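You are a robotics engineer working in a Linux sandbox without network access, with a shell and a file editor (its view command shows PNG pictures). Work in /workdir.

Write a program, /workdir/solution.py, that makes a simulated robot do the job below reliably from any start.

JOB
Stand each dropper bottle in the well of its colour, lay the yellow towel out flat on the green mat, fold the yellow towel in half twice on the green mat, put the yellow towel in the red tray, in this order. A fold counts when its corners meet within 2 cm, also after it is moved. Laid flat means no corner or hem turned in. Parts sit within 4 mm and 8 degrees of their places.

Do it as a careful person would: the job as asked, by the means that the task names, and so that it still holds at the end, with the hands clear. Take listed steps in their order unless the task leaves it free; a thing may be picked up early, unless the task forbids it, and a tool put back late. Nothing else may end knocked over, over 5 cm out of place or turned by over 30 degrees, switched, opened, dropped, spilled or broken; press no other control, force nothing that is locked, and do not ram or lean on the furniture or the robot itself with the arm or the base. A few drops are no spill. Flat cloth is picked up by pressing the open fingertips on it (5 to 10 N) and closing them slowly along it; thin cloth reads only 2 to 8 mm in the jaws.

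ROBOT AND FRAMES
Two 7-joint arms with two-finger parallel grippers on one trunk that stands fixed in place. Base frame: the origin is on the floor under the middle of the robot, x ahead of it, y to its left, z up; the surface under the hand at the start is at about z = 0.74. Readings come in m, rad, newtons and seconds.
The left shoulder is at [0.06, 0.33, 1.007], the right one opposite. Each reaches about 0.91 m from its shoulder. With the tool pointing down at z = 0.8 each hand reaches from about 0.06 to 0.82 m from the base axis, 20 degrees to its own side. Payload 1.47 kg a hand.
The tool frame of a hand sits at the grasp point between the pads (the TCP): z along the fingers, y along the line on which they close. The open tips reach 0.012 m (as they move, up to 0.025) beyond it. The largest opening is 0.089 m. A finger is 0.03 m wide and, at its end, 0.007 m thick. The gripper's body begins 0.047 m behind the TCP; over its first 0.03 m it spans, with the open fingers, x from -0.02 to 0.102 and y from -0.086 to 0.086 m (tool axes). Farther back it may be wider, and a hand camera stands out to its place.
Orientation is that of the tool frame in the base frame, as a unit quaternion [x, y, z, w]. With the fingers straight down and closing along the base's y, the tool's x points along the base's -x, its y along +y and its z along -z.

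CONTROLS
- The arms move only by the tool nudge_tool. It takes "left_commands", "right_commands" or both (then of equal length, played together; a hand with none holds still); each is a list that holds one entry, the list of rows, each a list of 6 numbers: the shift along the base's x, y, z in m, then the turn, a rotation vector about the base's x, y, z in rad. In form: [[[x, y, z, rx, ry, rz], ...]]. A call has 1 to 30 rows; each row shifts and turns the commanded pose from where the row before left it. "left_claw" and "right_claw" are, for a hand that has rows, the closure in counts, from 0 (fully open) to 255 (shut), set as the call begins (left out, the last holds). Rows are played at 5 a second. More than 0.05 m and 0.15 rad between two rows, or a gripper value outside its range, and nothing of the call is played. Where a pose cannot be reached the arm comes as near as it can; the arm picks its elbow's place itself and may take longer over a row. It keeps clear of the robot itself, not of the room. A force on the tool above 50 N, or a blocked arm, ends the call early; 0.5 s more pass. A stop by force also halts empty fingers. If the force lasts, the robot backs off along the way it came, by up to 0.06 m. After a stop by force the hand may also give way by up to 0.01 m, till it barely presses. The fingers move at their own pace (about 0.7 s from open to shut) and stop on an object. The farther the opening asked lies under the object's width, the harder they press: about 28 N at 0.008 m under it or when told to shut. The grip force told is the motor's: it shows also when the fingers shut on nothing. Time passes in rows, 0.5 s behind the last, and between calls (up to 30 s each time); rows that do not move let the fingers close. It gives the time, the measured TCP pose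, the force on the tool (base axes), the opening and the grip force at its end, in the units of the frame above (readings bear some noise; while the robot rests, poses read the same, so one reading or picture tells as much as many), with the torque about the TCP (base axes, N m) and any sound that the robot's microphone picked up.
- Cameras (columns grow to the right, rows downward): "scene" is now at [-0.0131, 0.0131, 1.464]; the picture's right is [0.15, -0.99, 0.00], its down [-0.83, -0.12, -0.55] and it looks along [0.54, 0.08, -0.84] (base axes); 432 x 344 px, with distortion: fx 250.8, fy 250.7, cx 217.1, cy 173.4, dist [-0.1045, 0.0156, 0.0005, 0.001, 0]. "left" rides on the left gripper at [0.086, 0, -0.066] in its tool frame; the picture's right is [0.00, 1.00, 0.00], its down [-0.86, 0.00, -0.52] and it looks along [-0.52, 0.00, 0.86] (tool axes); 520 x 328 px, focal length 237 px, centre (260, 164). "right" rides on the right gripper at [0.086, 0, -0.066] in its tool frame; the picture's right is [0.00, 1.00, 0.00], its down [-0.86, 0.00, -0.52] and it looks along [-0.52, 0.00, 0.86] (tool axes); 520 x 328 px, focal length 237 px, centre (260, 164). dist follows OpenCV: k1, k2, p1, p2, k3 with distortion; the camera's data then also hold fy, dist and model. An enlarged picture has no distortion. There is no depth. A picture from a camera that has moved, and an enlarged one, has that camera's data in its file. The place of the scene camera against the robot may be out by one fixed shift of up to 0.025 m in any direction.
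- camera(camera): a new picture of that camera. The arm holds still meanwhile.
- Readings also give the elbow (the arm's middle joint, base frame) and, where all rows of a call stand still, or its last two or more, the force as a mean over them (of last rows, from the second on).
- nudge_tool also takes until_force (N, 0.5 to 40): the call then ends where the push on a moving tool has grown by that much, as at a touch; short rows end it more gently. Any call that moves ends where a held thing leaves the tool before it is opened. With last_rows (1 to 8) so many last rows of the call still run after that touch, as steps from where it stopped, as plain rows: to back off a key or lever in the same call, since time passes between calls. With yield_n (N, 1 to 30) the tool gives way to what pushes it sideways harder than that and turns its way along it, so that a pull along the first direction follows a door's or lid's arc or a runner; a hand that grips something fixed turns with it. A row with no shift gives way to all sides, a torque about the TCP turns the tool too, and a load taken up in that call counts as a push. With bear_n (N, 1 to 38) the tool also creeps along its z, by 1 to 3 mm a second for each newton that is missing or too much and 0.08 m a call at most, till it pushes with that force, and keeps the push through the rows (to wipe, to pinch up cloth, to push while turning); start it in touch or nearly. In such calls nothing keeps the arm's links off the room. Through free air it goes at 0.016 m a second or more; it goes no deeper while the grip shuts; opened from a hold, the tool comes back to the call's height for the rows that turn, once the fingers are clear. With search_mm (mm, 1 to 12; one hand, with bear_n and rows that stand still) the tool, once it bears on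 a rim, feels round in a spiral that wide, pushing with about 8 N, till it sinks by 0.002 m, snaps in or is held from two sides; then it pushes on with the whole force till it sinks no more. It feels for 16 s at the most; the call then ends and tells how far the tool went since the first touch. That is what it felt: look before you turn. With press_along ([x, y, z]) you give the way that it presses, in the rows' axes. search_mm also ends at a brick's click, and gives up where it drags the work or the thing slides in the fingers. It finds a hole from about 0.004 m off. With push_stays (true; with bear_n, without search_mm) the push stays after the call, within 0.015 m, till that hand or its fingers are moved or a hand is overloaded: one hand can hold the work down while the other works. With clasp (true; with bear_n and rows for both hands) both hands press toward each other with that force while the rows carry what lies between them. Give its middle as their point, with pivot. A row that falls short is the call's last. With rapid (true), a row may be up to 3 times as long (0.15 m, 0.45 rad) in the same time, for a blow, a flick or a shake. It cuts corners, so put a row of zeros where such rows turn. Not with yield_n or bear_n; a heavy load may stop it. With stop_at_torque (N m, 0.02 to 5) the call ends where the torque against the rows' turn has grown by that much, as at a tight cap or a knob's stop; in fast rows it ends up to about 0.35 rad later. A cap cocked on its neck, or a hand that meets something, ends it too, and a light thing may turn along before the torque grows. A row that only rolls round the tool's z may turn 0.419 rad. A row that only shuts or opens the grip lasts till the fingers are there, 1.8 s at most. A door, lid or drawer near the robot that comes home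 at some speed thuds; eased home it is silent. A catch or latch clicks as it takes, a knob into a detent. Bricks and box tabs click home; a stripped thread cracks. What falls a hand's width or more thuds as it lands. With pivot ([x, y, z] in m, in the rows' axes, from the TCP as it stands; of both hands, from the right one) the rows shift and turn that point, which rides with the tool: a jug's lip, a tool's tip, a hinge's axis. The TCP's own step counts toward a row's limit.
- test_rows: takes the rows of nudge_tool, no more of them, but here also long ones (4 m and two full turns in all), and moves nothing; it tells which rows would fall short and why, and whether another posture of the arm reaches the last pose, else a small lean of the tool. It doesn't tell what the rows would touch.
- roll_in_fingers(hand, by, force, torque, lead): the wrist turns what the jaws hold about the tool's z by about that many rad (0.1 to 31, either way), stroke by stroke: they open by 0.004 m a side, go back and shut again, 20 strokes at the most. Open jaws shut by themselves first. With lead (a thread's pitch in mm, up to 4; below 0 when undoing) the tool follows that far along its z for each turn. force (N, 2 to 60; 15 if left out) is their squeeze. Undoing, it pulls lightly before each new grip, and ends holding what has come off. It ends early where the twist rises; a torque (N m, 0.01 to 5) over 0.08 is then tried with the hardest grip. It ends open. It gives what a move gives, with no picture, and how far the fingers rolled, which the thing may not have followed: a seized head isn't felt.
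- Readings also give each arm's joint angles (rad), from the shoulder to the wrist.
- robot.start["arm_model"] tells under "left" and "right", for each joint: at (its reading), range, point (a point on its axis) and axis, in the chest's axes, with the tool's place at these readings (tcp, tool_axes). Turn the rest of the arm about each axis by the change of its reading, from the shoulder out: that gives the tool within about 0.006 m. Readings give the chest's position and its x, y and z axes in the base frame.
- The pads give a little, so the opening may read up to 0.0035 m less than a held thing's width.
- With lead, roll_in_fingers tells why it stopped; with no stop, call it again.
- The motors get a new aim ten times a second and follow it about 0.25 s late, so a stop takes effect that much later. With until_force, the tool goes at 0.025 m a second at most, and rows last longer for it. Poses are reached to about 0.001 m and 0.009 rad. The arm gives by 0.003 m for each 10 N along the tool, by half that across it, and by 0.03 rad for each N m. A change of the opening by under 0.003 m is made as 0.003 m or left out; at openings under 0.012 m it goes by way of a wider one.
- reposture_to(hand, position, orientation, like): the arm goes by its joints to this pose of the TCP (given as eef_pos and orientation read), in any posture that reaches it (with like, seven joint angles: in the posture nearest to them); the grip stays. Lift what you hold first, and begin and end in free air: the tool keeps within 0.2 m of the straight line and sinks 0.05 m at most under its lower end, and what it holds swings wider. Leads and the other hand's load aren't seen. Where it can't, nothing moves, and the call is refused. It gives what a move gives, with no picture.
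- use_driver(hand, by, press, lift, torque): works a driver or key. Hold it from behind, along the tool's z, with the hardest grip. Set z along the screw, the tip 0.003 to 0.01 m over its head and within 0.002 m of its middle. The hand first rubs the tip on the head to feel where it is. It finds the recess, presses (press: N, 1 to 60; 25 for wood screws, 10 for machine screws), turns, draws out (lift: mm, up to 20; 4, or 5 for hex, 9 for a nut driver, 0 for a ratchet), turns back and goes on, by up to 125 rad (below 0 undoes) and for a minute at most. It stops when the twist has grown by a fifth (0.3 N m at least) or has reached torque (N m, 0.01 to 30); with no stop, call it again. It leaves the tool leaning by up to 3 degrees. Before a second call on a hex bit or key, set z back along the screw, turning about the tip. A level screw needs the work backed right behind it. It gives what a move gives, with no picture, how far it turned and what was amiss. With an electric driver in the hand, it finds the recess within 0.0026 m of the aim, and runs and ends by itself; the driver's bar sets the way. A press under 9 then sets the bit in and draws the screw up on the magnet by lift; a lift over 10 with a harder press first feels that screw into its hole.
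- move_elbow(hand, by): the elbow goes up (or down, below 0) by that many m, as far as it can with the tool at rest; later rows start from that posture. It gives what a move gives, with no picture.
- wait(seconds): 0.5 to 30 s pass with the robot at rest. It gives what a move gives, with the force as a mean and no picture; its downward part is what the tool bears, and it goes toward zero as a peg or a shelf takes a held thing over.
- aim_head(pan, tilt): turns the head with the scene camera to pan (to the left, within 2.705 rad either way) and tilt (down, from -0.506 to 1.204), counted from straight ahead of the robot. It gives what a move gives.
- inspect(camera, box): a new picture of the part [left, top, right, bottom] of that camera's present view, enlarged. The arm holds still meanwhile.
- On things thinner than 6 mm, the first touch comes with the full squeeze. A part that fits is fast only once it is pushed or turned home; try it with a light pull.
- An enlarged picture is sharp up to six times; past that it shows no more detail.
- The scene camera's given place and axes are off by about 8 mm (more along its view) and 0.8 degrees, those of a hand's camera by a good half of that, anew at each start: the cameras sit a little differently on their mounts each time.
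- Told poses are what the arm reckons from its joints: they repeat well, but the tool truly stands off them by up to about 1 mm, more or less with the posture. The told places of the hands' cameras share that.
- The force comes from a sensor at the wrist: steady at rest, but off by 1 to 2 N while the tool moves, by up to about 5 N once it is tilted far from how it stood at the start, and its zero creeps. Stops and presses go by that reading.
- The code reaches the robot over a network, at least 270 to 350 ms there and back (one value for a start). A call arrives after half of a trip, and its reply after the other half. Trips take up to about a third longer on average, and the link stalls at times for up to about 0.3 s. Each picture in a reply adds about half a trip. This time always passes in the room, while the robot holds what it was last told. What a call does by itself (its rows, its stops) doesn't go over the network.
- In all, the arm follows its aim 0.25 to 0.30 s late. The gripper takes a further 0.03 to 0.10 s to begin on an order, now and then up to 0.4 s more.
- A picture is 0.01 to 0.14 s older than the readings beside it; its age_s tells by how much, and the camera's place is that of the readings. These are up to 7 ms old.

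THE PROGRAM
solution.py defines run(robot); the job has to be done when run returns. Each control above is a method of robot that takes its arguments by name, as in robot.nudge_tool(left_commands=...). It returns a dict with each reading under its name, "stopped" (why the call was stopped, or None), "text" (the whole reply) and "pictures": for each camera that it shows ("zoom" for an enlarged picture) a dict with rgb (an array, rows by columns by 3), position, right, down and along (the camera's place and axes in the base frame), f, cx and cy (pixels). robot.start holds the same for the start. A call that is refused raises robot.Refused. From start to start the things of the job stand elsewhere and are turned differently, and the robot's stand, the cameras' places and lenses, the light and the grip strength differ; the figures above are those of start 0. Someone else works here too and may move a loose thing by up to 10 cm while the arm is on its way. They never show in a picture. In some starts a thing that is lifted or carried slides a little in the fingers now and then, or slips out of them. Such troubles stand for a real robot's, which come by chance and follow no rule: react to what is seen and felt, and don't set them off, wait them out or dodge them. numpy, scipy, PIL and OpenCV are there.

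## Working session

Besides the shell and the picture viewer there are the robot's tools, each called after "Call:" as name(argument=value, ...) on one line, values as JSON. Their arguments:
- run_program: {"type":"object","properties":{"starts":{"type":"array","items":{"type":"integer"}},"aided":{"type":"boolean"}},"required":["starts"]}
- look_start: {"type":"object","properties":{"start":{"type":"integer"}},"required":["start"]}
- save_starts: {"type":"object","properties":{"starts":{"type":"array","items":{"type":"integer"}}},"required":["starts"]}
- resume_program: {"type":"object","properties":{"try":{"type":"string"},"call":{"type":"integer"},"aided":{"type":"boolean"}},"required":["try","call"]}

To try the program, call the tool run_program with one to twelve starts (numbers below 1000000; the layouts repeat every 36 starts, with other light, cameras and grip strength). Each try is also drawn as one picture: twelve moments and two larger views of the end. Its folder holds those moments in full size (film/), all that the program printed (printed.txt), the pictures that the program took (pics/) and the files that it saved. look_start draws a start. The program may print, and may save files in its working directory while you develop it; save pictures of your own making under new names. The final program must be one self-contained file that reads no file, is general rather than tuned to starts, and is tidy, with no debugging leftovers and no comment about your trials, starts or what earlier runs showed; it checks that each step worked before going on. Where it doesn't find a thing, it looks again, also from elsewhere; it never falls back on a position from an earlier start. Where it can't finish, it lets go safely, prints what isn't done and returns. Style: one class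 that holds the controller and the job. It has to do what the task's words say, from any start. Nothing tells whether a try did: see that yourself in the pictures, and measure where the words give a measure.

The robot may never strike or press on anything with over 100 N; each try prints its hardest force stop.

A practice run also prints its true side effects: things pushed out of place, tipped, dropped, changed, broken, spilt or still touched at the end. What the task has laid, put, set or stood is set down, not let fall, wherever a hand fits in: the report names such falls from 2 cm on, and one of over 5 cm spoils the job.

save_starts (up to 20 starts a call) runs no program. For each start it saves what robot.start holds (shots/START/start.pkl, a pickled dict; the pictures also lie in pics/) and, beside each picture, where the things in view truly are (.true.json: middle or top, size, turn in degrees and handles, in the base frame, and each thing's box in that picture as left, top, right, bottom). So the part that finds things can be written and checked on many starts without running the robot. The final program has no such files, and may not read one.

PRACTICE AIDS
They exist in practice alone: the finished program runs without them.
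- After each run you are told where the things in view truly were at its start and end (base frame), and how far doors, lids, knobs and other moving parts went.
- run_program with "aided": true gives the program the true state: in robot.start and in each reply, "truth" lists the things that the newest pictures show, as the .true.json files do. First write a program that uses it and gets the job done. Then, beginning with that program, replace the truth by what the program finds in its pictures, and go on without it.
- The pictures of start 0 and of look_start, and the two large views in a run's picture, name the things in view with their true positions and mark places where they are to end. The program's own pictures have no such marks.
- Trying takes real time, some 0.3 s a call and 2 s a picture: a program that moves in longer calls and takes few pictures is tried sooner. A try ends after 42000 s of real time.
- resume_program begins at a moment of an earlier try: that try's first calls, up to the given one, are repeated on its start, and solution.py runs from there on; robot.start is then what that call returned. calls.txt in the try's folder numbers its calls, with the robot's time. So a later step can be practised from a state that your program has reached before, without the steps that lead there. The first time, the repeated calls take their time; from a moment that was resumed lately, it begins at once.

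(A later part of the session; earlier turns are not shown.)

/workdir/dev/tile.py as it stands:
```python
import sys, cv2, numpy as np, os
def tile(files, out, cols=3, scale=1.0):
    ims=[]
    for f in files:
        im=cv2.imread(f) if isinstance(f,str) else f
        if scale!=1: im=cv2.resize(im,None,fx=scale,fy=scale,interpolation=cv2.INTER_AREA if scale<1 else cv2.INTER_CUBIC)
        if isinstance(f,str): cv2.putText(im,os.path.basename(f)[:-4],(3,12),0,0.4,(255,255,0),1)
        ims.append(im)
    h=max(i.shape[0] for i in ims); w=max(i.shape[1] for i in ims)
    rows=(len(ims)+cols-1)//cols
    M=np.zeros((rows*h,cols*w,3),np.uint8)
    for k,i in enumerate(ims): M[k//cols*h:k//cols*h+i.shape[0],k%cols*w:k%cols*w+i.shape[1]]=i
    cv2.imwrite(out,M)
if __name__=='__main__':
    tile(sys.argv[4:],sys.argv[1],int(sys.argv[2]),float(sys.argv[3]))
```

```bash
cd /workdir; cat src/towel.py
```

```text
    # ------------------------------------------------------- seeing the towel

    def on_mat(self, points, margin=0.0):
        return (self.beyond(points, self.mat, self.mat_yaw, self.mat_size / 2) < -margin).all(-1)

    def cloth_mask(self, picture, points):
        """Which points of a raster show the towel."""
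        colours = cv2.GaussianBlur(self.sample(picture, points), (3, 3), 0)
        warmth, redness, yellowness = (self.ratio(colours, *pair) for pair in ((RED, BLUE), (RED, GREEN), (GREEN, BLUE)))
        wood = ~self.on_mat(points, -0.01) & (redness > 0.02) & (redness < 0.2) & (yellowness > 0.05)
        if self.wood is None:
            self.wood = np.percentile(yellowness[wood], 35)
        yellow = (yellowness > self.wood + 0.1) & (np.abs(redness - 0.08) < 0.13)
        yellow |= self.on_mat(points, 0.003) & (warmth > self.wood + 0.05)
        if 'stand' in self.boxes:
            yellow &= (self.beyond(points, *self.boxes['stand'][:3]) > 0).any(-1)
        return self.largest(ndimage.binary_opening(ndimage.binary_closing(yellow, iterations=2), iterations=1))

    def see_towel(self, centre):
        """Looks down on the towel and gives its shape; None if it is not there."""
        self.park('left')
        for _ in range(3):
            if not self.look_at('right', [*centre, self.mat_z], 0.45, (0, 0.3), (0.45, SIGHT, 0.6, 0.8)):
                return None
            picture = self.shoot('right')
            points = self.grid(centre, [0.3, 0.42], 0.001, self.mat_z + 0.002)
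            self.wood = None
            mask = self.cloth_mask(picture, points)
            if mask.sum() < 4000:
                return None
            low, high = points[mask].min(0), points[mask].max(0)
            if self.in_sight(picture, points[mask]).all():
                picture = self.enlarge('right', list(product(*zip(low - 0.015, high + 0.015))))
                mask = self.cloth_mask(picture, points)
                break
            centre = (low + high)[:2] / 2
        return self.shape(mask, points[0, 0, :2], picture)

    def shape(self, mask, origin, picture):
        """Mask, outline (anticlockwise, in steps of 1 mm), area and middle of the cloth."""
        contour = max(cv2.findContours(mask.astype(np.uint8), cv2.RETR_EXTERNAL, cv2.CHAIN_APPROX_NONE)[0], key=len)
        line = ndimage.gaussian_filter1d(contour[:, 0, ::-1].astype(float), 1.5, axis=0, mode='wrap')
        if cv2.contourArea(np.float32(line), True) < 0:
            line = line[::-1]
        run = np.r_[0, np.cumsum(np.linalg.norm(np.diff(line, axis=0), axis=1))]
        line = np.column_stack([np.interp(np.arange(0, run[-1]), run, column) for column in line.T])
        return dict(mask=mask, origin=origin, outline=origin + line / 1000, area=mask.sum() / 1e6,
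                    middle=origin + np.argwhere(mask).mean(0) / 1000, picture=picture)

    @staticmethod
    def covers(towel, places):
        cells = np.moveaxis((places - towel['origin']) * 1000, -1, 0)
        return ndimage.map_coordinates(towel['mask'].astype(np.float32), cells, order=1)

    @staticmethod
    def bulge(line):
        """How far a line strays from its chord."""
        chord = line[-1] - line[0]
        return np.abs((line - line[0]) @ [chord[1], -chord[0]]).max() / (np.linalg.norm(chord) + 1e-9)

    def tips(self, towel):
        """The points of the outline that jut out, each rated for being a true corner."""
        line = towel['outline']

        def angles(span):
            ahead, behind = (np.roll(line, k, 0) - line for k in (-span, span))
            return (self.heading(behind.T) - self.heading(ahead.T)) % (2 * np.pi)

        near, far = angles(8), angles(22)
        blend = near + far
        found = []
        for k in np.flatnonzero((blend == ndimage.minimum_filter1d(blend, 41, mode='wrap')) & (far < 2.5)):
            ahead, behind = (line[(k + sign * np.arange(3, 45)) % len(line)] for sign in (1, -1))
            crooked = self.bulge(ahead) + self.bulge(behind)
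            odd = (max(far[k] - 1.65, (1.5 - far[k]) / 3, 0) / 0.35) ** 2 + (max(near[k] - 1.85, 0) / 0.35) ** 2
            inward = self.heading(self.unit(ahead[22] - line[k]) + self.unit(behind[22] - line[k]))
            found.append(dict(index=k, place=line[k], inward=inward, angle=far[k],
                              rating=1 / (1 + odd + (crooked / 0.008) ** 2)))
        return found

    # ----------------------------------------------------- handling the towel

    def pinch_pose(self, place, yaw, tilt, opening):
        """The tool pose whose finger tips rest on the mat either side of a place."""
        pose = self.frame([*place, self.mat_z], yaw, tilt)
        return self.moved(pose, pose[:3, :3] @ [0.015 * np.sign(tilt), 0, -self.tip_reach(opening)])

    def pinches(self, towel, tip, best_swing):
        """Tool poses that pinch the cloth close to a tip with both fingers on it, and their costs."""
        offsets, pad = np.linspace(-0.02, 0.02, 21), np.linspace(-0.015, 0.015, 11)
        options = []
        for swing in (-1, 0, 1):
            closing = tip['inward'] + swing * min(tip['angle'], 1.7) / 2
            along, across = self.towards(closing), self.towards(closing + np.pi / 2)
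            places = tip['place'] + PINCH_INSET * along + offsets[:, None] * across
            cover = np.min([self.covers(towel, places[:, None] + pad[:, None] * across + side * (PINCH / 2 + 0.004) * along).mean(1)
                            for side in (-1, 1)], 0)
            best = np.argmax(np.minimum(cover, 0.9) - 8 * np.abs(offsets))
            for flip, tilt in product((1, -1), (0, -0.25, 0.25, -0.5, 0.5)):
                options.append((self.pinch_pose(places[best], closing + flip * np.pi / 2, tilt, PINCH),
                                6 * max(0.7 - cover[best], 0) + (1.5 + 3 * (towel['area'] > 0.06)) * (swing != best_swing) + 1.5 * abs(tilt)))
        return options

    def load(self, hand, free):
        """The upward force on the finger tips, and how far off their middle it acts along the tool's y."""
        pose, force = self.pose(hand), self.force(hand) - free[hand + '_ft_force']
        torque = np.subtract(self.state[hand + '_ft_torque'], free[hand + '_ft_torque'])
        torque -= np.cross(self.tip_reach(self.width(hand)) * pose[:3, 2], force)
        return force[2], torque @ np.cross(pose[:3, 1], UP) / max(force[2], 1.0)

    def press(self, hands, force):
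        """Presses the open finger tips down from just above, rolling the hands till both fingers bear."""
        free, rolls = self.state, dict.fromkeys(hands, 0.0)
        self.stay(hands, 9, bear_n=force, press_along=[0, 0, -1])
        for _ in range(6):
            rows, ready = {hand: np.zeros((3, 6)) for hand in hands}, True
            for hand in hands:
                load, offset = self.load(hand, free)
                self.watch_load(hand, load, offset)
                if load < 0.6 * force:
                    ready = False
                elif abs(offset) > 0.33 * self.width(hand):
                    grow = 1.6 if rolls[hand] * offset > 0 else 0.5
                    rolls[hand] = np.sign(offset) * min(grow * abs(rolls[hand]) or 0.02, 0.06)
                    rows[hand][0, 3:] = rolls[hand] * np.cross(self.pose(hand)[:3, 1], UP)
                    ready = False
            if ready or not self.play(rows, bear_n=force, press_along=[0, 0, -1]):
                break

    def pinch(self, grips, tries=2):
        """Presses the open finger tips on the cloth and shuts them; True if all hands hold it."""
        for attempt in range(tries):
            opening = PINCH + 0.014 * attempt
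            if not self.move({hand: [self.moved(grip, 0.022 * UP)] for hand, grip in grips.items()},
                             speed=0.15, settle=2, opening=opening):
                return False
            self.press(grips, 10)
            for opening in (opening / 2, 0):
                self.stay(grips, 2, opening=opening, bear_n=10, press_along=[0, 0, -1])
            self.watch_pinch(grips)
            grips = {hand: grip for hand, grip in grips.items() if self.width(hand) < 0.0015}
            if not grips:
                return True
            self.shift(grips, 0.03 * UP)
        return False

    def holds_cloth(self, hands):
        return all(self.width(hand) > 0.0008 for hand in hands)

    def work_finger(self, outs, openings, force, free=None):
        """Changes the opening under pressure while the finger away from each hand's out stays put.

        Given the readings in free air, it also rolls the hands so that both fingers keep bearing.
        """
        for opening in openings:
            rows = {}
            for hand, out in outs.items():
                pose, width = self.pose(hand), self.width(hand)
                closing = self.unit(pose[:2, 1])
                rows[hand] = np.array([[*(closing * np.sign(closing @ out) * (opening - width) / 2),
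                                        self.tip_reach(opening) - self.tip_reach(width), 0, 0, 0]])
                if free and width > 0.02:
                    load, offset = self.load(hand, free)
                    self.watch_load(hand, load, offset * np.sign(closing @ out))
                    rows[hand][0, 3:] = 0.03 * np.clip(offset / width, -0.5, 0.5) * np.cross(pose[:3, 1], UP)
            self.play(rows, opening=opening, bear_n=force, press_along=[0, 0, -1])

    def let_go(self, outs, free, draw=0.02):
        """Presses the pinched cloth down, draws the pinch out flat towards outs and lifts the fingers off."""
        self.stay(outs, 4, bear_n=6, press_along=[0, 0, -1])
        self.work_finger(outs, np.linspace(0.016, 0.086, 6), 6, free)
        self.play({hand: [[*(draw / 4 * out), 0, 0, 0, 0]] * 4 for hand, out in outs.items()}, bear_n=5, press_along=[0, 0, -1])
        self.watch_pinch(outs)
        self.leave({hand: [self.moved(self.pose(hand), 0.04 * UP)] for hand in outs})
        self.rise(outs, 0.14)

    def give_up(self, hands):
        """Lowers whatever cloth the hands still hold onto the mat, lets go of it and clears them away."""
        holding = [hand for hand in hands if 0.0008 < self.width(hand) < 0.02]
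        lifted = [hand for hand in holding if self.pose(hand)[2, 3] > self.mat_z + 0.07]
        if len(lifted) == 1:
            for hand in set(hands) - set(lifted):
                self.stay([hand], 2, opening=PINCH)
                self.park(hand)
        if lifted:
            heights = {hand: self.pose(hand)[2, 3] - self.mat_z - 0.025 for hand in lifted}
            self.move({hand: [self.held_at(hand, self.pose(hand), self.mat + [0, SIDE[hand] * aside], height)
                              for aside, height in ((0.1 * len(lifted) - 0.1, heights[hand]), (0.11, 0.015))]
                       for hand in lifted}, speed=0.15)
        self.stay(hands, 2, opening=PINCH)
        self.leave({hand: [self.moved(self.pose(hand), 0.03 * UP)] for hand in hands})
        self.rise(hands)

    def stroke(self, strokes, force=6):
        """Presses shut finger tips on the cloth and slides them; strokes gives each hand's place and shift."""
        choices = {}
        for hand, (place, shift) in strokes.items():
            aims = list(product(np.radians(np.arange(-90, 91, 30)), (0, 0.3, 0.55, 0.8)))
            poses = [self.pinch_pose(place, yaw, tilt, 0) for yaw, tilt in aims]
            choices[hand] = ([[self.moved(pose, 0.07 * UP), pose, self.moved(pose, [*shift, 0])] for pose in poses],
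                             [0.1 * abs(yaw) + tilt for yaw, tilt in aims])
        plan = self.plan(choices)
        if plan is None or not self.enter(plan, 0):
            return False
        self.move({hand: [self.moved(plan[hand]['path'][1], 0.012 * UP)] for hand in plan}, speed=0.15, settle=1)
        self.stay(plan, 7, bear_n=force, press_along=[0, 0, -1])
        count = int(max(np.linalg.norm(shift) for _, shift in strokes.values()) / 0.008) + 1
        self.play({hand: [[*np.divide(shift, count), 0, 0, 0, 0]] * count for hand, (_, shift) in strokes.items()},
                  bear_n=force, press_along=[0, 0, -1])
        self.watch('stroked')
        self.leave({hand: [self.moved(self.pose(hand), 0.07 * UP)] for hand in plan}, 0.15)
        return True

    def held_at(self, hand, grip, place, height, turn=0.0):
        """The pose that takes the finger tips of a grip to a place, turned about the upright."""
        pose = self.moved(grip, turn=turn * UP, to=[*place, self.mat_z + height + 0.025])
        for _ in range(2):
            pose = self.in_reach(hand, pose)
            lowest = 0.025 * pose[:3, 2] - [0, 0, 0.015 * abs(pose[2, 0])]
            pose[:3, 3] = np.array([*place, self.mat_z + height]) - lowest
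        return pose

    def trail(self, towel, tip):
        """Lifts the towel by one tip and draws it out across the mat."""
        way, lane = np.array([0, -1.0]), self.mat - [0.03, 0]
        ideal = self.wrapped(self.heading(-way) - tip['inward'])
        paths, costs = [], []
        for (grip, cost), turn in product(self.pinches(towel, tip, 0), (ideal, ideal / 2, 0.0)):
            paths.append([self.moved(grip, 0.09 * UP), grip, self.held_at('right', grip, grip[:2, 3], 0.2),
                          self.held_at('right', grip, lane - 0.13 * way, 0.34, turn / 2),
                          self.held_at('right', grip, lane + 0.06 * way, 0.07, turn),
                          self.held_at('right', grip, lane + 0.13 * way, 0.008, turn)])
            costs.append(cost + 0.5 * abs(turn - ideal))
        plan = self.plan({'right': (paths, costs)})
        if plan is None:
            return False
        path = plan['right']['path']
        if (self.enter(plan, PINCH) and self.pinch({'right': path[1]}) and self.move({'right': path[2:4]}, settle=2)
                and self.holds_cloth(plan)):
            self.move({'right': path[4:]})
        self.give_up(plan)
        return True

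    def spread_plan(self, towel, pair):
        """Plans to lift two tips (left hand's first), stretch them and draw the towel down along x.

        The towel trails towards way, which is 1 for away from the robot. The hands land going backwards,
        so that the hem below them points outwards.
        """
        span = pair[0]['place'] - pair[1]['place']
        way = np.sign((towel['middle'] - pair[0]['place']) @ [span[1], -span[0]])
        centre = np.clip(0.63, self.mat[0] - 0.05, self.mat[0] - 0.02) if way > 0 else np.clip(self.mat[0] + 0.02, 0.5, 0.66)
        start = min(0.23, 0.86 - centre) if way > 0 else 0.23
        narrow, wide = np.clip(np.linalg.norm(span) / 2 - 0.015, 0.075, 0.17), TOWEL_SIDE / 2 - 0.013
        choices = {}
        for hand, tip in zip(HANDS, pair):
            side = SIDE[hand]
            turn = self.wrapped(self.heading([way, -side]) - tip['inward'])
            grips, costs = zip(*self.pinches(towel, tip, way * side))
            choices[hand] = ([[self.moved(grip, 0.07 * UP), grip, self.held_at(hand, grip, grip[:2, 3], 0.1)] + [
                self.held_at(hand, grip, [centre + along * way, self.mat[1] + side * aside], height, turn)
                for along, aside, height in ((0.08, narrow, 0.29), (start, wide, 0.28), (start - 0.05, wide, 0.23),
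                                             (0.03, wide, 0.09), (-0.066, wide, 0.027),
                                             (-0.07 + self.back, wide, 0.014), (-0.066 + self.back, wide, 0.004))]
                              for grip in grips], costs)
        return self.plan(choices), way

    def spread(self, plan, way):
        """Carries out a spread_plan; gives how far apart the hands got, or None if the cloth got away."""
        paths = {hand: plan[hand]['path'] for hand in HANDS}
        if (self.enter(plan, PINCH) and self.pinch({hand: paths[hand][1] for hand in HANDS})
                and self.move({hand: paths[hand][2:3] for hand in HANDS}, speed=0.15) and self.holds_cloth(HANDS)
                and self.move({hand: paths[hand][3:4] for hand in HANDS}, speed=0.2, settle=2)):
            self.move({hand: [self.moved(self.pose(hand), [0, self.mat[1] + limit - self.pose(hand)[1, 3], 0])]
                       for hand, limit in zip(HANDS, (0.18, -0.18))}, speed=0.025, until_force=2.5)
            self.watch('taut')
            tips = {hand: (self.pose(hand) @ [0, 0, 0.02, 1])[1] for hand in HANDS}
            apart, wide = min(tips['left'] - tips['right'] - 0.005, TOWEL_SIDE), TOWEL_SIDE / 2 - 0.013
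            paths = {hand: [self.moved(pose, [0, SIDE[hand] * (apart / 2 - wide), 0]) for pose in paths[hand]] for hand in HANDS}
            if (self.holds_cloth(HANDS) and self.move({hand: paths[hand][4:6] for hand in HANDS}, speed=0.2)
                    and self.move({hand: paths[hand][6:8] for hand in HANDS}, speed=0.15)):
                free = self.state
                self.watch_hands('dragged')
                self.move({hand: paths[hand][8:] for hand in HANDS}, speed=0.05)
                self.watch_hands('landed')
                self.let_go(dict.fromkeys(HANDS, np.array([-way, 0])), free)
                return apart
        self.give_up(HANDS)
        return None

    def pairs(self, towel, used):
        """Pairs of tips, the likeliest to be neighbouring corners first; those just used come late."""
        line, rated = towel['outline'], []
        for a, b in combinations(self.tips(towel), 2):
            apart = np.linalg.norm(a['place'] - b['place'])
            arcs = (line[a['index']:b['index'] + 1], np.r_[line[b['index']:], line[:a['index'] + 1]])
            crooked = min(self.bulge(arc) for arc in arcs)
            score = (0.15 + a['rating']) * (0.15 + b['rating']) * (0.5 + 0.5 / (1 + (crooked / 0.03) ** 2))
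            score *= np.interp(apart, [0.07, 0.09, 0.27, 0.31, 0.33], [0, 0.5, 1, 1, 0.25])
            for places, tip in product(used, (a, b)):
                if np.linalg.norm(places - tip['place'], axis=1).min() < 0.06:
                    score *= 0.6 if towel['area'] < 0.06 else 0.3
            if score > 0:
                rated.append((score, a, b))
        return sorted(rated, key=lambda entry: -entry[0])

    def open_out(self, towel, used):
        """One go at opening the towel out; gives the places of the tips that it has been held by."""
        for _, a, b in self.pairs(towel, used)[:4]:
            plans = [(plan, way) for plan, way in (self.spread_plan(towel, pair) for pair in ((a, b), (b, a))) if plan]
            if plans:
                plan, way = min(plans, key=lambda entry: sum(option['cost'] for option in entry[0].values()))
                self.watch_pair(a, b, way)
                if self.spread(plan, way) is None:
                    return used + [np.array([a['place'], b['place']])]
                return [np.array([self.pose(hand)[:2, 3] + [-0.05 * way, 0.013 * SIDE[hand]] for hand in HANDS])]
        for tip in sorted(self.tips(towel), key=lambda tip: -tip['rating']):
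            self.watch_pair(tip, tip, 0)
            if self.trail(towel, tip):
                break
        return []

    # --------------------------------------------------------------- the tray

    def find_tray(self):
        """Finds the red tray with the right hand's camera."""
        centres = [] if self.tray is None else [self.tray]
        for centre in centres + list(self.mat + np.array([(0.2, -0.3), (-0.05, -0.4), (0.3, -0.05)])):
            if not self.look_at('right', [*centre, self.table_z], 0.4, (0, -0.4, 0.4), (SIGHT, 0.55, 0.8, 1.0)):
                continue
            picture, points = self.shoot('right'), self.grid(centre, 0.35, 0.002, self.table_z + TRAY_HEIGHT)
            colours = self.sample(picture, points)
            red = (self.ratio(colours, RED, GREEN) > 0.27) & (np.abs(self.ratio(colours, GREEN, BLUE)) < 0.25)
            red = self.largest(ndimage.binary_opening(red, iterations=1))
            if red.any():
                middle, sides, yaw = self.rectangle(points[red])
                if np.abs(sides - TRAY_SIDE).max() < 0.035:
                    self.tray, self.tray_yaw = middle, yaw
                    self.boxes['tray'] = (middle, yaw, TRAY_SIDE / 2, TRAY_HEIGHT + 0.02)
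                    return True
        return False

    def in_tray(self, points, margin=0.0):
        return (self.beyond(points, self.tray, self.tray_yaw, TRAY_SIDE / 2) < -margin).all(-1)
```

```bash
cd /workdir; cat src/fold.py; cat dev/x7.py; cat dev/x9.py; cat dev/dbg.py dev/build.py
```

```text
    # ---------------------------------------------------------------- folding

    def corners(self, towel):
        """The four corners of a squarish outline: near left, far left, far right, near right."""
        yaw = self.rectangle(towel['outline'])[2]
        return np.array([towel['outline'][np.argmax(towel['outline'] @ self.towards(yaw + angle))]
                         for angle in np.radians([135, 45, -45, -135])])

    def crease_ends(self, towel, first):
        """Where a line that halves two opposite sides meets the outline."""
        corners = np.roll(self.corners(towel), -first, 0)
        a, b = (corners[0] + corners[1]) / 2, (corners[2] + corners[3]) / 2
        line = a + np.linspace(-0.2, 1.2, 400)[:, None] * (b - a)
        return line[self.covers(towel, line) > 0.5][[0, -1]]

    def edge_grips(self, end, out, leans):
        """Pinch poses just inside an edge that close along it, leaning outwards, and their costs."""
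        return [(self.pinch_pose(end - out * (0.016 - 0.008 * np.sign(lean)), self.heading(flip * out), -flip * lean, CREASE_PINCH),
                 0.5 * rank) for flip, (rank, lean) in product((1, -1), enumerate(leans))]

    def lay_path(self, hand, grip, crease, centre, way, low):
        """Lifts a hand's end of a crease, then draws the hanging halves along way onto centre."""
        held = grip[:2, 3] + 0.025 * grip[:2, 2]
        across = np.array([-way[1], way[0]])
        across *= np.sign(across @ (crease[0] - crease[1]))
        turn = self.wrapped(self.heading(across) - self.heading(crease[0] - crease[1]))
        place = centre + across * ((held - crease.mean(0)) @ self.unit(crease[0] - crease[1]))
        return [self.held_at(hand, grip, held, low + 0.142)] + [
            self.held_at(hand, grip, place + along * way, low + height, turn)
            for along, height in ((-0.2, 0.125), (-0.07, 0.088), (0.025, 0.03), (0.058, 0.0))]

    def lay_fold(self, plan, way):
        """Runs the lay_paths that end a plan, lets go and strokes the crease over."""
        self.move({hand: plan[hand]['path'][-5:-3] for hand in HANDS}, speed=0.15, settle=2)
        self.watch('up')
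        self.move({hand: plan[hand]['path'][-3:] for hand in HANDS}, speed=0.12)
        self.watch('laid')
        self.stay(HANDS, 2, opening=0.03)
        apart = self.unit(self.pose('left')[:3, 3] - self.pose('right')[:3, 3])
        self.leave({hand: [self.moved(self.pose(hand), SIDE[hand] * spread * apart + [*(along * way), height])
                           for along, height, spread in ((0.035, 0.03, 0), (0.04, 0.1, 0.04))]
                    for hand in HANDS})

    def fold_once(self, towel):
        """Lifts the towel by the middles of its side hems and lays it down, the crease towards the robot."""
        way = -self.towards(self.mat_yaw)
        crease = self.crease_ends(towel, 0)
        centre = self.mat + way * np.clip(self.mat[0] - 0.57, -0.08, 0.08)
        choices = {}
        for hand, end in zip(HANDS, crease):
            grips, costs = zip(*self.edge_grips(end, self.unit(end - crease.mean(0)), (0, 0.2, -0.2, 0.35)))
            choices[hand] = ([[self.moved(grip, 0.08 * UP), self.moved(grip, 0.02 * UP),
                               *self.lay_path(hand, grip, crease, centre, way, 0.008)] for grip in grips], costs)
        plan = self.plan(choices)
        if plan is None:
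            return False
        self.pinch(plan)
        self.lay_fold(plan, way)

    def fold_again(self, towel):
        """The right hand raises a ridge from the spine; the left takes both its layers at the open edge."""
        way = self.towards(self.mat_yaw - np.pi / 2)
        crease = self.crease_ends(towel, 1)
        out = self.unit(crease[1] - crease[0])
        draw = np.array([*(0.05 * out), 0.0])
        choices = {}
        for hand, end, leans in zip(HANDS, crease, ((0, 0.15, -0.15), (0.45, 0.55, 0.35, 0.65))):
            grips, costs = zip(*self.edge_grips(end, -SIDE[hand] * out, leans))
            paths = []
            for grip in grips:
                if hand == 'right':
                    path = [self.moved(grip, draw + 0.08 * UP), self.moved(grip, 0.02 * UP), grip,
                            self.moved(grip, 0.025 * UP + draw / 4), *[self.moved(grip, draw + 0.052 * UP)] * 3]
                else:
                    path = [*[self.moved(grip, 0.1 * UP)] * 5, self.moved(grip, draw + 0.1 * UP),
                            self.moved(grip, draw + 0.033 * UP)]
                paths.append(path + self.lay_path(hand, path[-1], crease + draw[:2], towel['middle'] + 0.07 * way, way, {'left': 0.018, 'right': 0.037}[hand]))
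            choices[hand] = (paths, costs)
        plan = self.plan(choices)
        if plan is None or not self.enter(plan, CREASE_PINCH):
            return False
        self.pinch({'right': dict(plan['right'], by_joints=False)})
        self.move({'right': plan['right']['path'][3:5]}, speed=0.08)
        self.stay(['left'], opening=0.07)
        self.move({hand: plan[hand]['path'][5:7] for hand in HANDS}, speed=0.12)
        self.watch('ridge')
        self.stay(['left'], 3, opening=0)
        self.watch('taken')
        self.lay_fold(plan, way)
import os
class X(Dbg):
    def close(s,p):
        if s.look_at('right',[*p,s.mat_z],0.25,(0,0.5,-0.5),(0.7,0.9,0.5)): s.keep('grip',pic=s.shoot('right',[80,0,440,227]))
    def shot(s,name):
        Dbg.watch(s,name); s.keep('grip',pic=s.shoot('right',[110,70,410,259]))
    def go(s):
        s.adopt(*GEO); s.boxes=[(np.array([*(s.mat+[0.05,0.19]),0.7]),np.array([*(s.mat+[0.19,0.36]),0.86]))]
        v=0
        for v in range(9):
            try: os.close(os.open(f'/tmp/variant_{TAG}_{v}',os.O_CREAT|os.O_EXCL)); break
            except OSError: pass
        s.log(f'variant {v} cwd {os.getcwd()} wall {time.time():.0f}')
        t=s.see_towel(s.mat-[0.05,0.05])
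        tray=np.array([0.812,-0.208]); way=s.towards(np.radians(-84))
        hem,spine=s.crease_ends(t,0); out=s.unit(spine-hem)
        paths,costs=[],[]
        if v==0: grips=s.edge_grips(spine,out,(0,0.2,-0.2))
        else:
            grips=[]
            for flip in (1,-1):
                g=s.pinch_pose(spine-out*0.008,s.heading(out)+flip*np.pi/2,0,PINCH)
                g=s.moved(g,turn=np.array([-out[1],out[0],0])*0.14); grips.append((g,0))
        for grip,cost in grips:
            held=grip[:2,3]+0.025*grip[:2,2]; turn=s.wrapped(s.heading(way)-s.heading(out))
            inset=(spine-held)@out
            path=[s.moved(grip,0.08*UP),s.moved(grip,0.025*UP),s.held_at('right',grip,held+0.01*out,0.045)]
            path+=[s.held_at('right',grip,tray+a*way,h,turn) for a,h in ((-0.15,0.055),(-0.05,0.06),(0.03,0.05),(0.075-inset,0.014))]
            paths.append(path); costs.append(cost)
        plan=s.plan({'right':(paths,costs)}); path=plan['right']['path']
        s.enter(plan,PINCH); s.move({'right':path[1:2]},speed=0.15)
        press=dict(bear_n=10,press_along=[0,0,-1])
        s.stay(['right'],12,**press); s.say(f"pressed T{s.state['right_ft_torque']}",['right'])
        if v==0: s.stay(['right'],3,opening=0,**press)
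        else:
            s.work_finger('right',out,(0.035,0.027,0.019,0.012),10); s.stay(['right'],2,opening=0,**press)
        s.shot('shut')
        s.move({'right':path[2:3]},speed=0.1); s.shot('lifted')
        s.move({'right':path[3:5]},speed=0.15); s.shot('rim')
        s.move({'right':path[5:]},speed=0.1); s.shot('laid')
        s.stay(['right'],3,opening=0.035)
        s.leave({'right':[s.moved(s.pose('right'),0.08*UP)]})
        s.close(tray); s.truth(); s.log(s.T['red tray']); s.log(f'wall {time.time():.0f}')
TAG='a'
NAMES='white black brown pink purple blue teal green yellow orange red'.split()
class X(Dbg):
    def enlarge(s,hand,points):
        p=Job.enlarge(s,hand,points)
        if hand=='left': s.keep('zoom',pic=p,stand=s.stand)
        return p
    def tb(s,w): t=s.T[NAMES[w]+' dropper bottle']; return np.array(t['centre']),t['tilt']
    def aim_at_bottle(s,w):
        f=Job.aim_at_bottle(s,w); s.say(f"aim {NAMES[w]} "+('NONE' if f is None else f"err {np.round((f-s.tb(w)[0])[:2]*1000,1)}")+f" coarse {np.round((s.feet[w]-s.tb(w)[0])[:2]*1000,1)} tilt {np.arccos(-s.pose('left')[2,2]):.2f}"); return f
    def aim_at_well(s,w,reach):
        old=s.stand; f=Job.aim_at_well(s,w,reach)
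        s.say(f"  well shift {np.round((s.stand-old)[:2]*1000,1)} "+('NONE' if f is None else '')+f" foot-true {np.round((s.held_foot()+0.0385*UP-s.tb(w)[0])*1000,1)} tilt {s.tb(w)[1]} w {s.width('left')}"); return f
    def sink(s,d,v):
        z=s.pose('left')[2,3]; r=Job.sink(s,d,v)
        if r: s.say(f"  touch after {(z-s.pose('left')[2,3])*1000:.1f}/{d*1000:.0f} F{s.state['left_ft_force']} held y {s.held[1]*1000:.1f}")
        return r
    def rack_bottle(s,w,plan):
        r=Job.rack_bottle(s,w,plan)
        if not r: s.say(f'FAILED {NAMES[w]} {s.T[NAMES[w]+" dropper bottle"]}',['left']); s.keep('fail',pic=s.shoot('left'))
        if time.time()-s.t0>LIMIT: raise TimeoutError
        return r
    def survey_bottles(s,wells):
        Job.survey_bottles(s,wells); s.say(f'found {len(s.feet)}/{len(wells)} '+str({NAMES[w]:round(1000*float(np.linalg.norm((f-s.tb(w)[0])[:2]))) for w,f in s.feet.items()}))
    def spread(s,plan,way):
        s.way=way; return Job.spread(s,plan,way)
    def open(s): return s.T['yellow towel']['lies_open']
    def look(s): return s.see_towel(s.mat-[0.02,0.01])
    def go(s):
        k=which(s.robot); s.back=0.04 if k in BACK4 else 0.025
        s.say(f'survey {s.survey()} {s.mat} {s.wall_y-s.mat[1]:.3f} {s.front_x-s.mat[0]:.3f}')
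        if k in BOTTLES:
            ok=s.rack_bottles(); s.say(f'bottles {ok} {s.racked}')
            s.boxes['stand']=(s.stand,s.stand_yaw,STAND_HALF,0.12)
            if not ok: return
        else: s.boxes['stand']=(s.mat+[-0.015,0.335],0.,np.array([0.205,0.14]),0.09)
        s.park('left'); s.say(f"tray {s.find_tray()} {s.tray} {s.T['red tray'].get('top')}")
        t=s.see_towel(s.mat+[-0.08,-0.27]); used=[]
        while t is not None and time.time()-s.t0<LIMIT:
            s.careful=t['area']>0.06; s.way=0
            s.park('right'); used=s.open_out(t,used); t=s.look()
            if t and s.way and s.careful and t['area']>0.068 and s.open()<0.975 and time.time()-s.t0<LIMIT:
                C=s.corners(t); mid=C.mean(0); pair=C[[1,2]] if s.way>0 else C[[0,3]]; s.park('right')
                s.say(f"F1 {s.stroke({h:(c+0.04*s.unit(mid-c),np.array([0.06*s.way,0.003*SIDE[h]])) for h,c in zip(HANDS,pair)})}"); t=s.look()
                used=[u+[0.05*s.way,0] for u in used]
                if t and s.open()<0.975 and time.time()-s.t0<LIMIT:
                    C=s.corners(t); mid=C.mean(0); s.park('right')
                    for pair in (C[[0,2]],C[[1,3]]):
                        s.say(f"F2 {s.stroke({h:(c+0.04*s.unit(mid-c),0.022*s.unit(c-mid)) for h,c in zip(HANDS,pair)})}")
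                    t=s.look()
LIMIT=3900; BOTTLES=(13,18,21,5); BACK4=(0,3,9,17,13,5)
import time, pickle, traceback
def which(robot): return min(STARTS,key=lambda k:np.abs(np.array(STARTS[k])-robot.start['left_eef_pos'][:2]).sum())
class Dbg(Job):
    def __init__(s, robot):
        s.T={}; s.n=0; s.t0=time.time(); s.npic=0
        for k,v in MODEL.items(): robot.start.setdefault(k,v)
        s.note(robot.start)
        Job.__init__(s,robot)
    def note(s,o):
        for t in o.get('truth',[]) or []: s.T.setdefault(t['name'],{}).update(t)
    def log(s,m):
        with open('log.txt','a') as f: f.write(str(m)+'\n')
    def call(s,control,**kw):
        s.n+=1
        try: o=Job.call(s,control,**kw)
        except s.robot.Refused as e: s.log(f'   ({s.n} {control}) REFUSED {str(e)[:200]}'); raise
        s.note(o)
        if control in ('nudge_tool','reposture_to','move_elbow'):
            with open('joints.txt','a') as f: f.write(repr((s.n,control,o['left_joint angles'],o['right_joint angles'],o['left_eef_pos'],o['left_orientation'],round(float(s.elbow_room(s.balls('left',s.joints('left')[None]))[0]),3),len((kw.get('left_commands') or [[]])[0]),kw.get('like')))+'\n')
        extra=[l[:130] for l in o['text'].split('\n') if not l.startswith(('time:','left_','right_','chest','head pan','left joints','right joints','taken','hardest press','stops so far')) and 'as much as was asked' not in l]
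        if extra and control!='inspect': s.log(f"   ({s.n} {control}) "+' / '.join(extra))
        return o
    def say(s,msg,hands=()):
        out=f"[{s.n} t={s.state['time']:.0f} r={time.time()-s.t0:.0f}] {msg}"
        for k in hands: out+=f" | {k[0]} {s.state[k+'_eef_pos']} F{s.state[k+'_ft_force']} w{s.state[k+'_width']}"
        s.log(out)
    def truth(s):
        t=s.T.get('yellow towel')
        if t: s.log(f"    towel {t['own_corners']} open {t['lies_open']} top {t['top_z']} "+str({k:v for k,v in t.items() if k not in ('name','centre','own_corners','lies_open','top_z','corners','box')} or ''))
        return t and np.array(t['own_corners'])
    def keep(s,name,**data):
        s.npic+=1
        for k,v in data.items():
            if isinstance(v,dict) and 'tones' in v: data[k]={a:b for a,b in v.items() if a!='tones'}
            if isinstance(v,dict) and 'picture' in v: data[k]=dict(v,picture={a:b for a,b in v['picture'].items() if a!='tones'})
        pickle.dump(dict(data,truth={k:dict(v) for k,v in s.T.items()},mount=s.mount,mat=s.mat,n=s.n,state={k:v for k,v in s.state.items() if k not in ('pictures','truth')}),open(f'd{s.npic:03d}_{name}.pkl','wb'))
    def plan(s,choices):
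        t=time.process_time(); p=Job.plan(s,choices)
        if p is None: s.log(f'   plan FAILED {[(h,len(c[0])) for h,c in choices.items()]} best '+str({h:[round(float(o["cost"]),1) for o in s.rate(h,*choices[h])[:2]] for h in choices}))
        elif max(o['cost'] for o in p.values())>3 or time.process_time()-t>4: s.log('   plan '+str({h:(int(o['index']),round(float(o['cost']),2),bool(o['by_joints'])) for h,o in p.items()})+f' cpu {time.process_time()-t:.1f}')
        return p
    def fake_survey(s):
        m=np.array(s.T['green mat']['top']); s.mat=m[:2]; s.wall_y=m[1]+0.475
        s.boxes=[(np.array([m[0]+0.05,m[1]+0.19,0.7]),np.array([m[0]+0.19,m[1]+0.36,0.85])),(np.array([m[0]-0.22,m[1]+0.19,0.7]),np.array([m[0]+0.19,m[1]+0.45,0.82]))]
def run(robot):
    b=X(robot)
    try: b.go()
    except Exception: b.log(traceback.format_exc()); print(traceback.format_exc()[-600:])
def _watch(s,name):
    s.say(name+''.join(f" | {k[0]} {np.round(s.state[k+'_eef_pos'],3).tolist()} F{s.state[k+'_ft_force']} w{s.state[k+'_width']}" for k in HANDS))
Dbg.watch=_watch
def _see(s,c):
    t=Job.see_towel(s,c); s.say('seen '+(f"area {t['area']:.4f}" if t else 'NONE')); s.truth()
    if t: s.keep('towel',towel=t,geo=(s.mat,s.mat_size,s.mat_yaw,s.mat_z,s.wall_y))
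    return t
Dbg.see_towel=_see
Dbg.loads=''
def _wl(s,hand,load,off): s.loads+=f' {hand[0]}{load:.0f}/{off*1000:.0f}'
Dbg.watch_load=_wl
def _wp(s,grips): s.say('pinch'+s.loads+' => '+str({h[0]:s.width(h) for h in grips})); s.loads=''
Dbg.watch_pinch=_wp
def _wpair(s,a,b,way):
    C=np.array(s.T['yellow towel']['own_corners'])[:,:2] if 'yellow towel' in s.T else np.zeros((4,2)); nm=lambda t:('abcd'[np.linalg.norm(C-t['place'],axis=1).argmin()],round(1000*float(np.linalg.norm(C-t['place'],axis=1).min())))
    s.say(f"pair {nm(a)} {nm(b)} apart {np.linalg.norm(a['place']-b['place']):.3f} way {way}"); s.keep('marks',marks=[a['place'],b['place']])
Dbg.watch_pair=_wpair
def _adopt(s,geo,mount):
    s.mat,s.mat_size,s.mat_yaw,s.mat_z,s.wall_y=[np.array(g) if isinstance(g,list) else g for g in geo]; s.mount={h:np.array(m) for h,m in mount.items()}; m=s.mat; s.table_z=s.mat_z-0.002
    s.boxes={'stand':(m+[-0.015,0.33],0.,np.array([0.205,0.14]),0.09)}; s.front_x=m[0]-0.228
Dbg.adopt=_adopt

def _wh(s,name):
    s.watch(name)
    if s.careful:
        h=min(HANDS,key=lambda h:SIDE[h]*s.pose(h)[1,0]); s.keep(name,pic=s.shoot(h))
Dbg.watch_hands=_wh; Dbg.careful=False; Dbg.back=0.04
Dbg.watch_well=lambda s,r,u: s.log(f'     well contrast {r:.2f} unlike {np.round(np.sort(u)[:3],2)}')
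Dbg.watch_filled=lambda s,w,r,m: s.log(f'     filled {w} {r:.2f} own {m[w]:.2f} best {m.argmin()}')
import sys,pickle,os
parts=[p for p in ('head','core','vision','survey','bottles','towel','fold','tail') if os.path.exists(f'/workdir/src/{p}.py')]
s=''.join(open(f'/workdir/src/{p}.py').read() for p in parts)
if len(sys.argv)>1:
    tab={k:pickle.load(open(f'/workdir/shots/{k}/start.pkl','rb'))['left_eef_pos'][:2] for k in range(36)}
    d=pickle.load(open('/workdir/shots/3/start.pkl','rb'))
    s+=f"\n\nSTARTS={tab}\nMODEL={ {k:d[k] for k in ('arm_model','chest position')} }\n"
    s+=open('/workdir/dev/dbg.py').read()
    for f in sys.argv[1:]: s+=open(f).read()
open('/workdir/solution.py','w').write(s)
compile(s,'solution.py','exec')
```

```bash
cd /workdir; grep -n -v "well contrast" runs/027_start21/log.txt | cut -c1-190 | head -60; cat dev/off.py dev/fake.py dev/tc.py
```

```text
1:[28 t=56 r=149] survey True [0.61024564 0.02498726] 0.475 -0.226
2:[45 t=85 r=242] found 11/11 {'purple': 2, 'white': 3, 'orange': 2, 'blue': 4, 'pink': 4, 'red': 3, 'teal': 2, 'black': 2, 'yellow': 1, 'brown': 3, 'green': 6}
3:[47 t=89 r=257] aim white err [-1.2 -0.6] coarse [2.2 2. ] tilt 0.00
5:[51 t=96 r=283]   well shift [-0.3  0. ]  foot-true [-0.6 -0.   0.1] tilt 1 w 0.0168
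7:[53 t=98 r=294]   well shift [0. 0.]  foot-true [-1.2  0.2  0.4] tilt 1 w 0.0168
8:[57 t=105 r=326]   touch after 3.5/12 F[0.2, -0.1, 0.0] held y 0.5
9:[61 t=111 r=348] aim black err [-0.6 -0.5] coarse [0.2 2. ] tilt 0.00
11:[65 t=119 r=380]   well shift [0.3 0. ]  foot-true [-0.9 -0.2  0.4] tilt 0 w 0.0168
13:[67 t=121 r=391]   well shift [-0.4  0. ]  foot-true [-0.9 -0.5  0.1] tilt 0 w 0.0168
14:[71 t=128 r=416]   touch after 3.2/12 F[0.4, 0.0, 0.6] held y -0.5
15:[75 t=133 r=435] aim brown err [-0.9  0.5] coarse [3.2 1. ] tilt 0.01
17:[79 t=140 r=461]   well shift [0.3 0.3]  foot-true [-0.8  0.6  0.5] tilt 1 w 0.0168
19:[81 t=142 r=469]   well shift [ 0.  -0.4]  foot-true [-1.3  0.3 -0.2] tilt 1 w 0.0168
20:[85 t=149 r=489]   touch after 2.8/12 F[0.4, 0.1, 0.5] held y 0.5
21:[89 t=154 r=503] aim pink err [-1.1 -0.2] coarse [0.2 4. ] tilt 0.00
22:   (92 nudge_tool) stopped in row 4 (left hand): the held thing left the tool; the commanded pose is now the measured one
23:[92 t=159 r=522] FAILED pink {'name': 'pink dropper bottle', 'centre': [0.625, 0.287, 0.753], 'size': [0.025, 0.025, 0.077], 'yaw': 177.0, 'tilt': 90, 'foot_top_z': [0.738, 0.767]} | l [0
24:[106 t=178 r=576] found 8/8 {'orange': 2, 'purple': 2, 'blue': 3, 'yellow': 2, 'red': 2, 'green': 2, 'teal': 1, 'pink': 30}
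25:[108 t=181 r=588] aim pink err [ 3.2 26.4] coarse [-1.8 30. ] tilt 0.01
26:[110 t=185 r=596] FAILED pink {'name': 'pink dropper bottle', 'centre': [0.625, 0.287, 0.753], 'size': [0.025, 0.025, 0.077], 'yaw': 177.0, 'tilt': 90, 'foot_top_z': [0.738, 0.767]} | l [
27:[128 t=211 r=675] found 8/8 {'purple': 2, 'orange': 2, 'red': 2, 'blue': 4, 'teal': 2, 'yellow': 2, 'green': 2, 'pink': 7}
28:[130 t=215 r=690] aim pink err [  6.9 -10. ] coarse [-0.8 -7. ] tilt 0.00
29:[132 t=219 r=701] FAILED pink {'name': 'pink dropper bottle', 'centre': [0.625, 0.287, 0.753], 'size': [0.025, 0.025, 0.077], 'yaw': 177.0, 'tilt': 90, 'foot_top_z': [0.738, 0.767]} | l [
30:[150 t=247 r=794] found 8/8 {'purple': 2, 'orange': 3, 'red': 2, 'teal': 2, 'blue': 4, 'yellow': 2, 'green': 2, 'pink': 6}
31:[152 t=251 r=807] aim pink err [3.  4.8] coarse [ 0.2 -6. ] tilt 0.01
32:[154 t=255 r=816] FAILED pink {'name': 'pink dropper bottle', 'centre': [0.625, 0.287, 0.753], 'size': [0.025, 0.025, 0.077], 'yaw': 177.0, 'tilt': 90, 'foot_top_z': [0.738, 0.767]} | l [
33:[168 t=274 r=879] found 8/8 {'purple': 2, 'orange': 2, 'blue': 3, 'red': 2, 'yellow': 2, 'green': 2, 'teal': 1, 'pink': 31}
34:[170 t=278 r=890] aim pink err [ 3.7 26.2] coarse [-0.8 31. ] tilt 0.01
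35:[172 t=282 r=900] FAILED pink {'name': 'pink dropper bottle', 'centre': [0.625, 0.287, 0.753], 'size': [0.025, 0.025, 0.077], 'yaw': 177.0, 'tilt': 90, 'foot_top_z': [0.738, 0.767]} | l [
36:[190 t=310 r=977] found 8/8 {'purple': 3, 'orange': 3, 'blue': 2, 'teal': 2, 'red': 2, 'yellow': 2, 'green': 2, 'pink': 6}
37:[192 t=315 r=991] aim pink err [  5.4 -10.4] coarse [ 0.2 -6. ] tilt 0.00
38:[194 t=319 r=1001] FAILED pink {'name': 'pink dropper bottle', 'centre': [0.625, 0.287, 0.753], 'size': [0.025, 0.025, 0.077], 'yaw': 177.0, 'tilt': 90, 'foot_top_z': [0.738, 0.767]} | l 
39:[208 t=338 r=1058] found 8/8 {'purple': 2, 'orange': 2, 'blue': 4, 'red': 2, 'yellow': 2, 'green': 2, 'teal': 1, 'pink': 30}
40:[210 t=342 r=1068] aim pink err [ 3.9 25.9] coarse [-0.8 30. ] tilt 0.01
41:[212 t=346 r=1076] FAILED pink {'name': 'pink dropper bottle', 'centre': [0.625, 0.287, 0.753], 'size': [0.025, 0.025, 0.077], 'yaw': 177.0, 'tilt': 90, 'foot_top_z': [0.738, 0.767]} | l 
42:[230 t=372 r=1157] found 8/8 {'purple': 2, 'orange': 2, 'teal': 2, 'red': 3, 'blue': 4, 'yellow': 2, 'green': 2, 'pink': 6}
43:[232 t=377 r=1173] aim pink err [  4.9 -10.4] coarse [ 0.2 -6. ] tilt 0.01
44:[234 t=381 r=1181] FAILED pink {'name': 'pink dropper bottle', 'centre': [0.625, 0.287, 0.753], 'size': [0.025, 0.025, 0.077], 'yaw': 177.0, 'tilt': 90, 'foot_top_z': [0.738, 0.767]} | l 
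45:[252 t=408 r=1257] found 8/8 {'purple': 2, 'orange': 3, 'red': 2, 'blue': 3, 'teal': 2, 'yellow': 2, 'green': 1, 'pink': 6}
46:[254 t=413 r=1269] aim pink err [  4.7 -10.5] coarse [-0.8 -6. ] tilt 0.00
47:[256 t=416 r=1280] FAILED pink {'name': 'pink dropper bottle', 'centre': [0.625, 0.287, 0.753], 'size': [0.025, 0.025, 0.077], 'yaw': 177.0, 'tilt': 90, 'foot_top_z': [0.738, 0.767]} | l 
48:[270 t=436 r=1337] found 8/8 {'orange': 2, 'purple': 2, 'blue': 3, 'red': 1, 'yellow': 2, 'teal': 1, 'green': 2, 'pink': 30}
49:[272 t=440 r=1348] aim pink err [ 3.8 26.3] coarse [-0.8 30. ] tilt 0.01
50:[274 t=444 r=1357] FAILED pink {'name': 'pink dropper bottle', 'centre': [0.625, 0.287, 0.753], 'size': [0.025, 0.025, 0.077], 'yaw': 177.0, 'tilt': 90, 'foot_top_z': [0.738, 0.767]} | l 
51:[276 t=447 r=1365] bottles False [0, 1, 2]
"offline helpers"
import sys,pickle,types,numpy as np,cv2,glob,json,os
sys.path.insert(0,'/workdir/dev')
from tile import tile
def module():
    parts=[p for p in ('head','core','vision','survey','bottles','towel','fold','tail') if os.path.exists(f'/workdir/src/{p}.py')]
    m=types.ModuleType('sol'); exec(compile(''.join(open(f'/workdir/src/{p}.py').read() for p in parts),'sol','exec'),m.__dict__); return m
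M=module()
def job(k=3):
    r=types.SimpleNamespace(start=pickle.load(open(f'/workdir/shots/{k}/start.pkl','rb')),Refused=Exception)
    r.camera=lambda camera: dict(r.start)
    return M.Job(r)
def things(k):
    T={}
    for cam in ('scene','left','right'):
        for t in json.load(open(f'/workdir/shots/{k}/pics/000_{cam}.true.json'))['things']: T.setdefault(t['name'],{}).update(t)
    return T
def load(run,pat='*'):
    D=[pickle.load(open(f,'rb'))|{'file':f} for f in sorted(glob.glob(f'/workdir/runs/{run}/d*_{pat}.pkl'))]
    for d in D:
        for v in d.values():
            if isinstance(v,dict) and 'rgb' in v: v['tones']=M.Job.tones(v['rgb'])
    return D
def bgr(p): return np.ascontiguousarray(p['rgb'][...,::-1])
def show(ims,cols=3,scale=1.0): tile(ims,'/workdir/dev/v.png',cols,scale)
def draw(j,t,corners=None,c=None,half=0.22,marks=(),text=''):
    c=j.mat if c is None else c
    pts=j.grid(c,half,0.001,j.mat_z+0.002); im=np.nan_to_num(j.sample(t['picture'],pts))[::-1,::-1,::-1].astype(np.uint8).copy(); n=im.shape[0]
    P=lambda p: (int(round(n-1-(p[1]-pts[0,0,1])*1000)),int(round(n-1-(p[0]-pts[0,0,0])*1000)))
    for p in t['outline'][::6]: cv2.circle(im,P(p),0,(255,0,255),-1)
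    for x in j.tips(t):
        cv2.line(im,P(x['place']-0.004*j.towards(x['inward'])),P(x['place']-0.012*j.towards(x['inward'])),(255,255,255),1); cv2.putText(im,'%d'%min(9,x['rating']*10),P(x['place']-0.022*j.towards(x['inward'])+[-.004,.004]),0,0.4,(255,255,255),1)
    for i,p in enumerate(corners if corners is not None else []): cv2.circle(im,P(p),3,(0,0,255),1); cv2.putText(im,'abcd'[i],P(np.array(p[:2])+[0,-.005]),0,0.4,(0,0,255),1)
    for p in marks: cv2.circle(im,P(p),9,(255,128,0),1)
    cv2.putText(im,text,(3,14),0,0.45,(255,255,255),1)
    return im
def pics(run,cam='*'):
    out={}
    for f in sorted(glob.glob(f'/workdir/runs/{run}/pics/*_{cam}.png')):
        p=json.load(open(f[:-3]+'json')); p['rgb']=cv2.imread(f)[...,::-1].copy(); told=np.eye(4)
        told[:3,:3]=M.Rotation.from_matrix(np.column_stack([p[k] for k in ('right','down','along')])).as_matrix(); told[:3,3]=p['position']
        n,c=os.path.basename(f)[:-4].split('_')[:2]; out[int(n),c]=dict(p,told=told,camera=c,tones=M.Job.tones(p['rgb']))
    return out
NAMES='white black brown pink purple blue teal green yellow orange red'.split()
np.set_printoptions(precision=4,suppress=True,linewidth=170)
from off import *
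import time
def fake(mx,my,k=3):
    j=job(k); j.mat=np.array([mx,my]); j.mat_size=np.array([.36,.36]); j.mat_yaw=0.; j.wall_y=my+0.475; j.state=dict(j.state)
    j.boxes={}
    for h,p,sw in (('left',[0.33,0.3,1.08],0.7),('right',[0.33,-0.4,1.08],0.0)):
        put(j,h,j.frame(p),sw)
    return j
def put(j,h,pose,sw):
    seed=np.array([-1.4*np.sign(sw),-0.6,1.4*np.sign(sw),1.9,0,1.3,0])
    q,m=j.inverse(h,seed[None],pose[None],sw,rounds=30); setq(j,h,q[0])
def setq(j,h,q):
    T=j.forward(h,q[None])[2][0]
    j.state[h+'_joint angles']=list(q); j.state[h+'_eef_pos']=list(T[:3,3]); j.state[h+'_orientation']=list(M.Rotation.from_matrix(T[:3,:3]).as_quat())
from off import *
def setup(run):
    k=int(run.split('start')[1])%36; j=job(k); D=load(run,'zoom'); d=D[0]; j.mount=d['mount']; j.mat=d['mat']; j.mat_size=np.array([.36,.36]); j.mat_yaw=0
    j.wall_y=j.mat[1]+.475; j.front_x=j.mat[0]-.228
    j.stand=np.array([*(np.round(j.mat/0.005)*0.005+[.12,.275]),.74]); j.stand_yaw=0.
    Z=[d['pic'] for d in D[:2]]; j.fit_stand(Z); j.well_colours=j.ring_colours(Z)
    P=pics(run,'left'); zn=sorted(int(os.path.basename(f).split('_')[0]) for f in glob.glob(f'/workdir/runs/{run}/pics/*zoom*.png'))
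    S=[p for (n,c),p in P.items() if zn[1]<n<zn[2]]
    T=D[2]['truth']
    return j,S,T,Z
RUNS=['027_start13','027_start18','027_start21','027_start5','026_start8','026_start23']
if __name__=='__main__':
    out=[]
    for run in RUNS:
        j,S,T,Z=setup(run); print(run,len(S))
        for w,n in enumerate(NAMES):
            f=np.array([*T[n+' dropper bottle']['centre'][:2],.74]); feet=j.grid(f,0.003,0.001,.74).reshape(-1,3)
            fit,col=map(np.array,zip(*(j.bottle_fit(p,feet) for p in S))); b=np.sort(fit,0)[-2:].sum(0).argmax(); cl=np.argsort(-fit[:,b])[:2]
            c=np.nan_to_num(col[cl,b]).mean(0); m=j.mismatch(c); o=np.argsort(m)
            logs=c+0.65/0.35*c.mean(); rgb=np.exp(logs)-8
            out.append((run,w,j.well_colours.copy(),c,fit[cl,b].mean()))
            if m[w]>0.22 or o[0]!=w or fit[cl,b].mean()<0.35 or w<3: print(f"  {n:7s} fit {fit[cl,b].mean():.2f} own {m[w]:.2f} best {NAMES[o[0]]} {m[o[0]]:.2f} {NAMES[o[1]]} {m[o[1]]:.2f} ring {j.well_colours[w].round()} bottle {rgb.round()}")
    pickle.dump(out,open('/tmp/cols.pkl','wb'))
```

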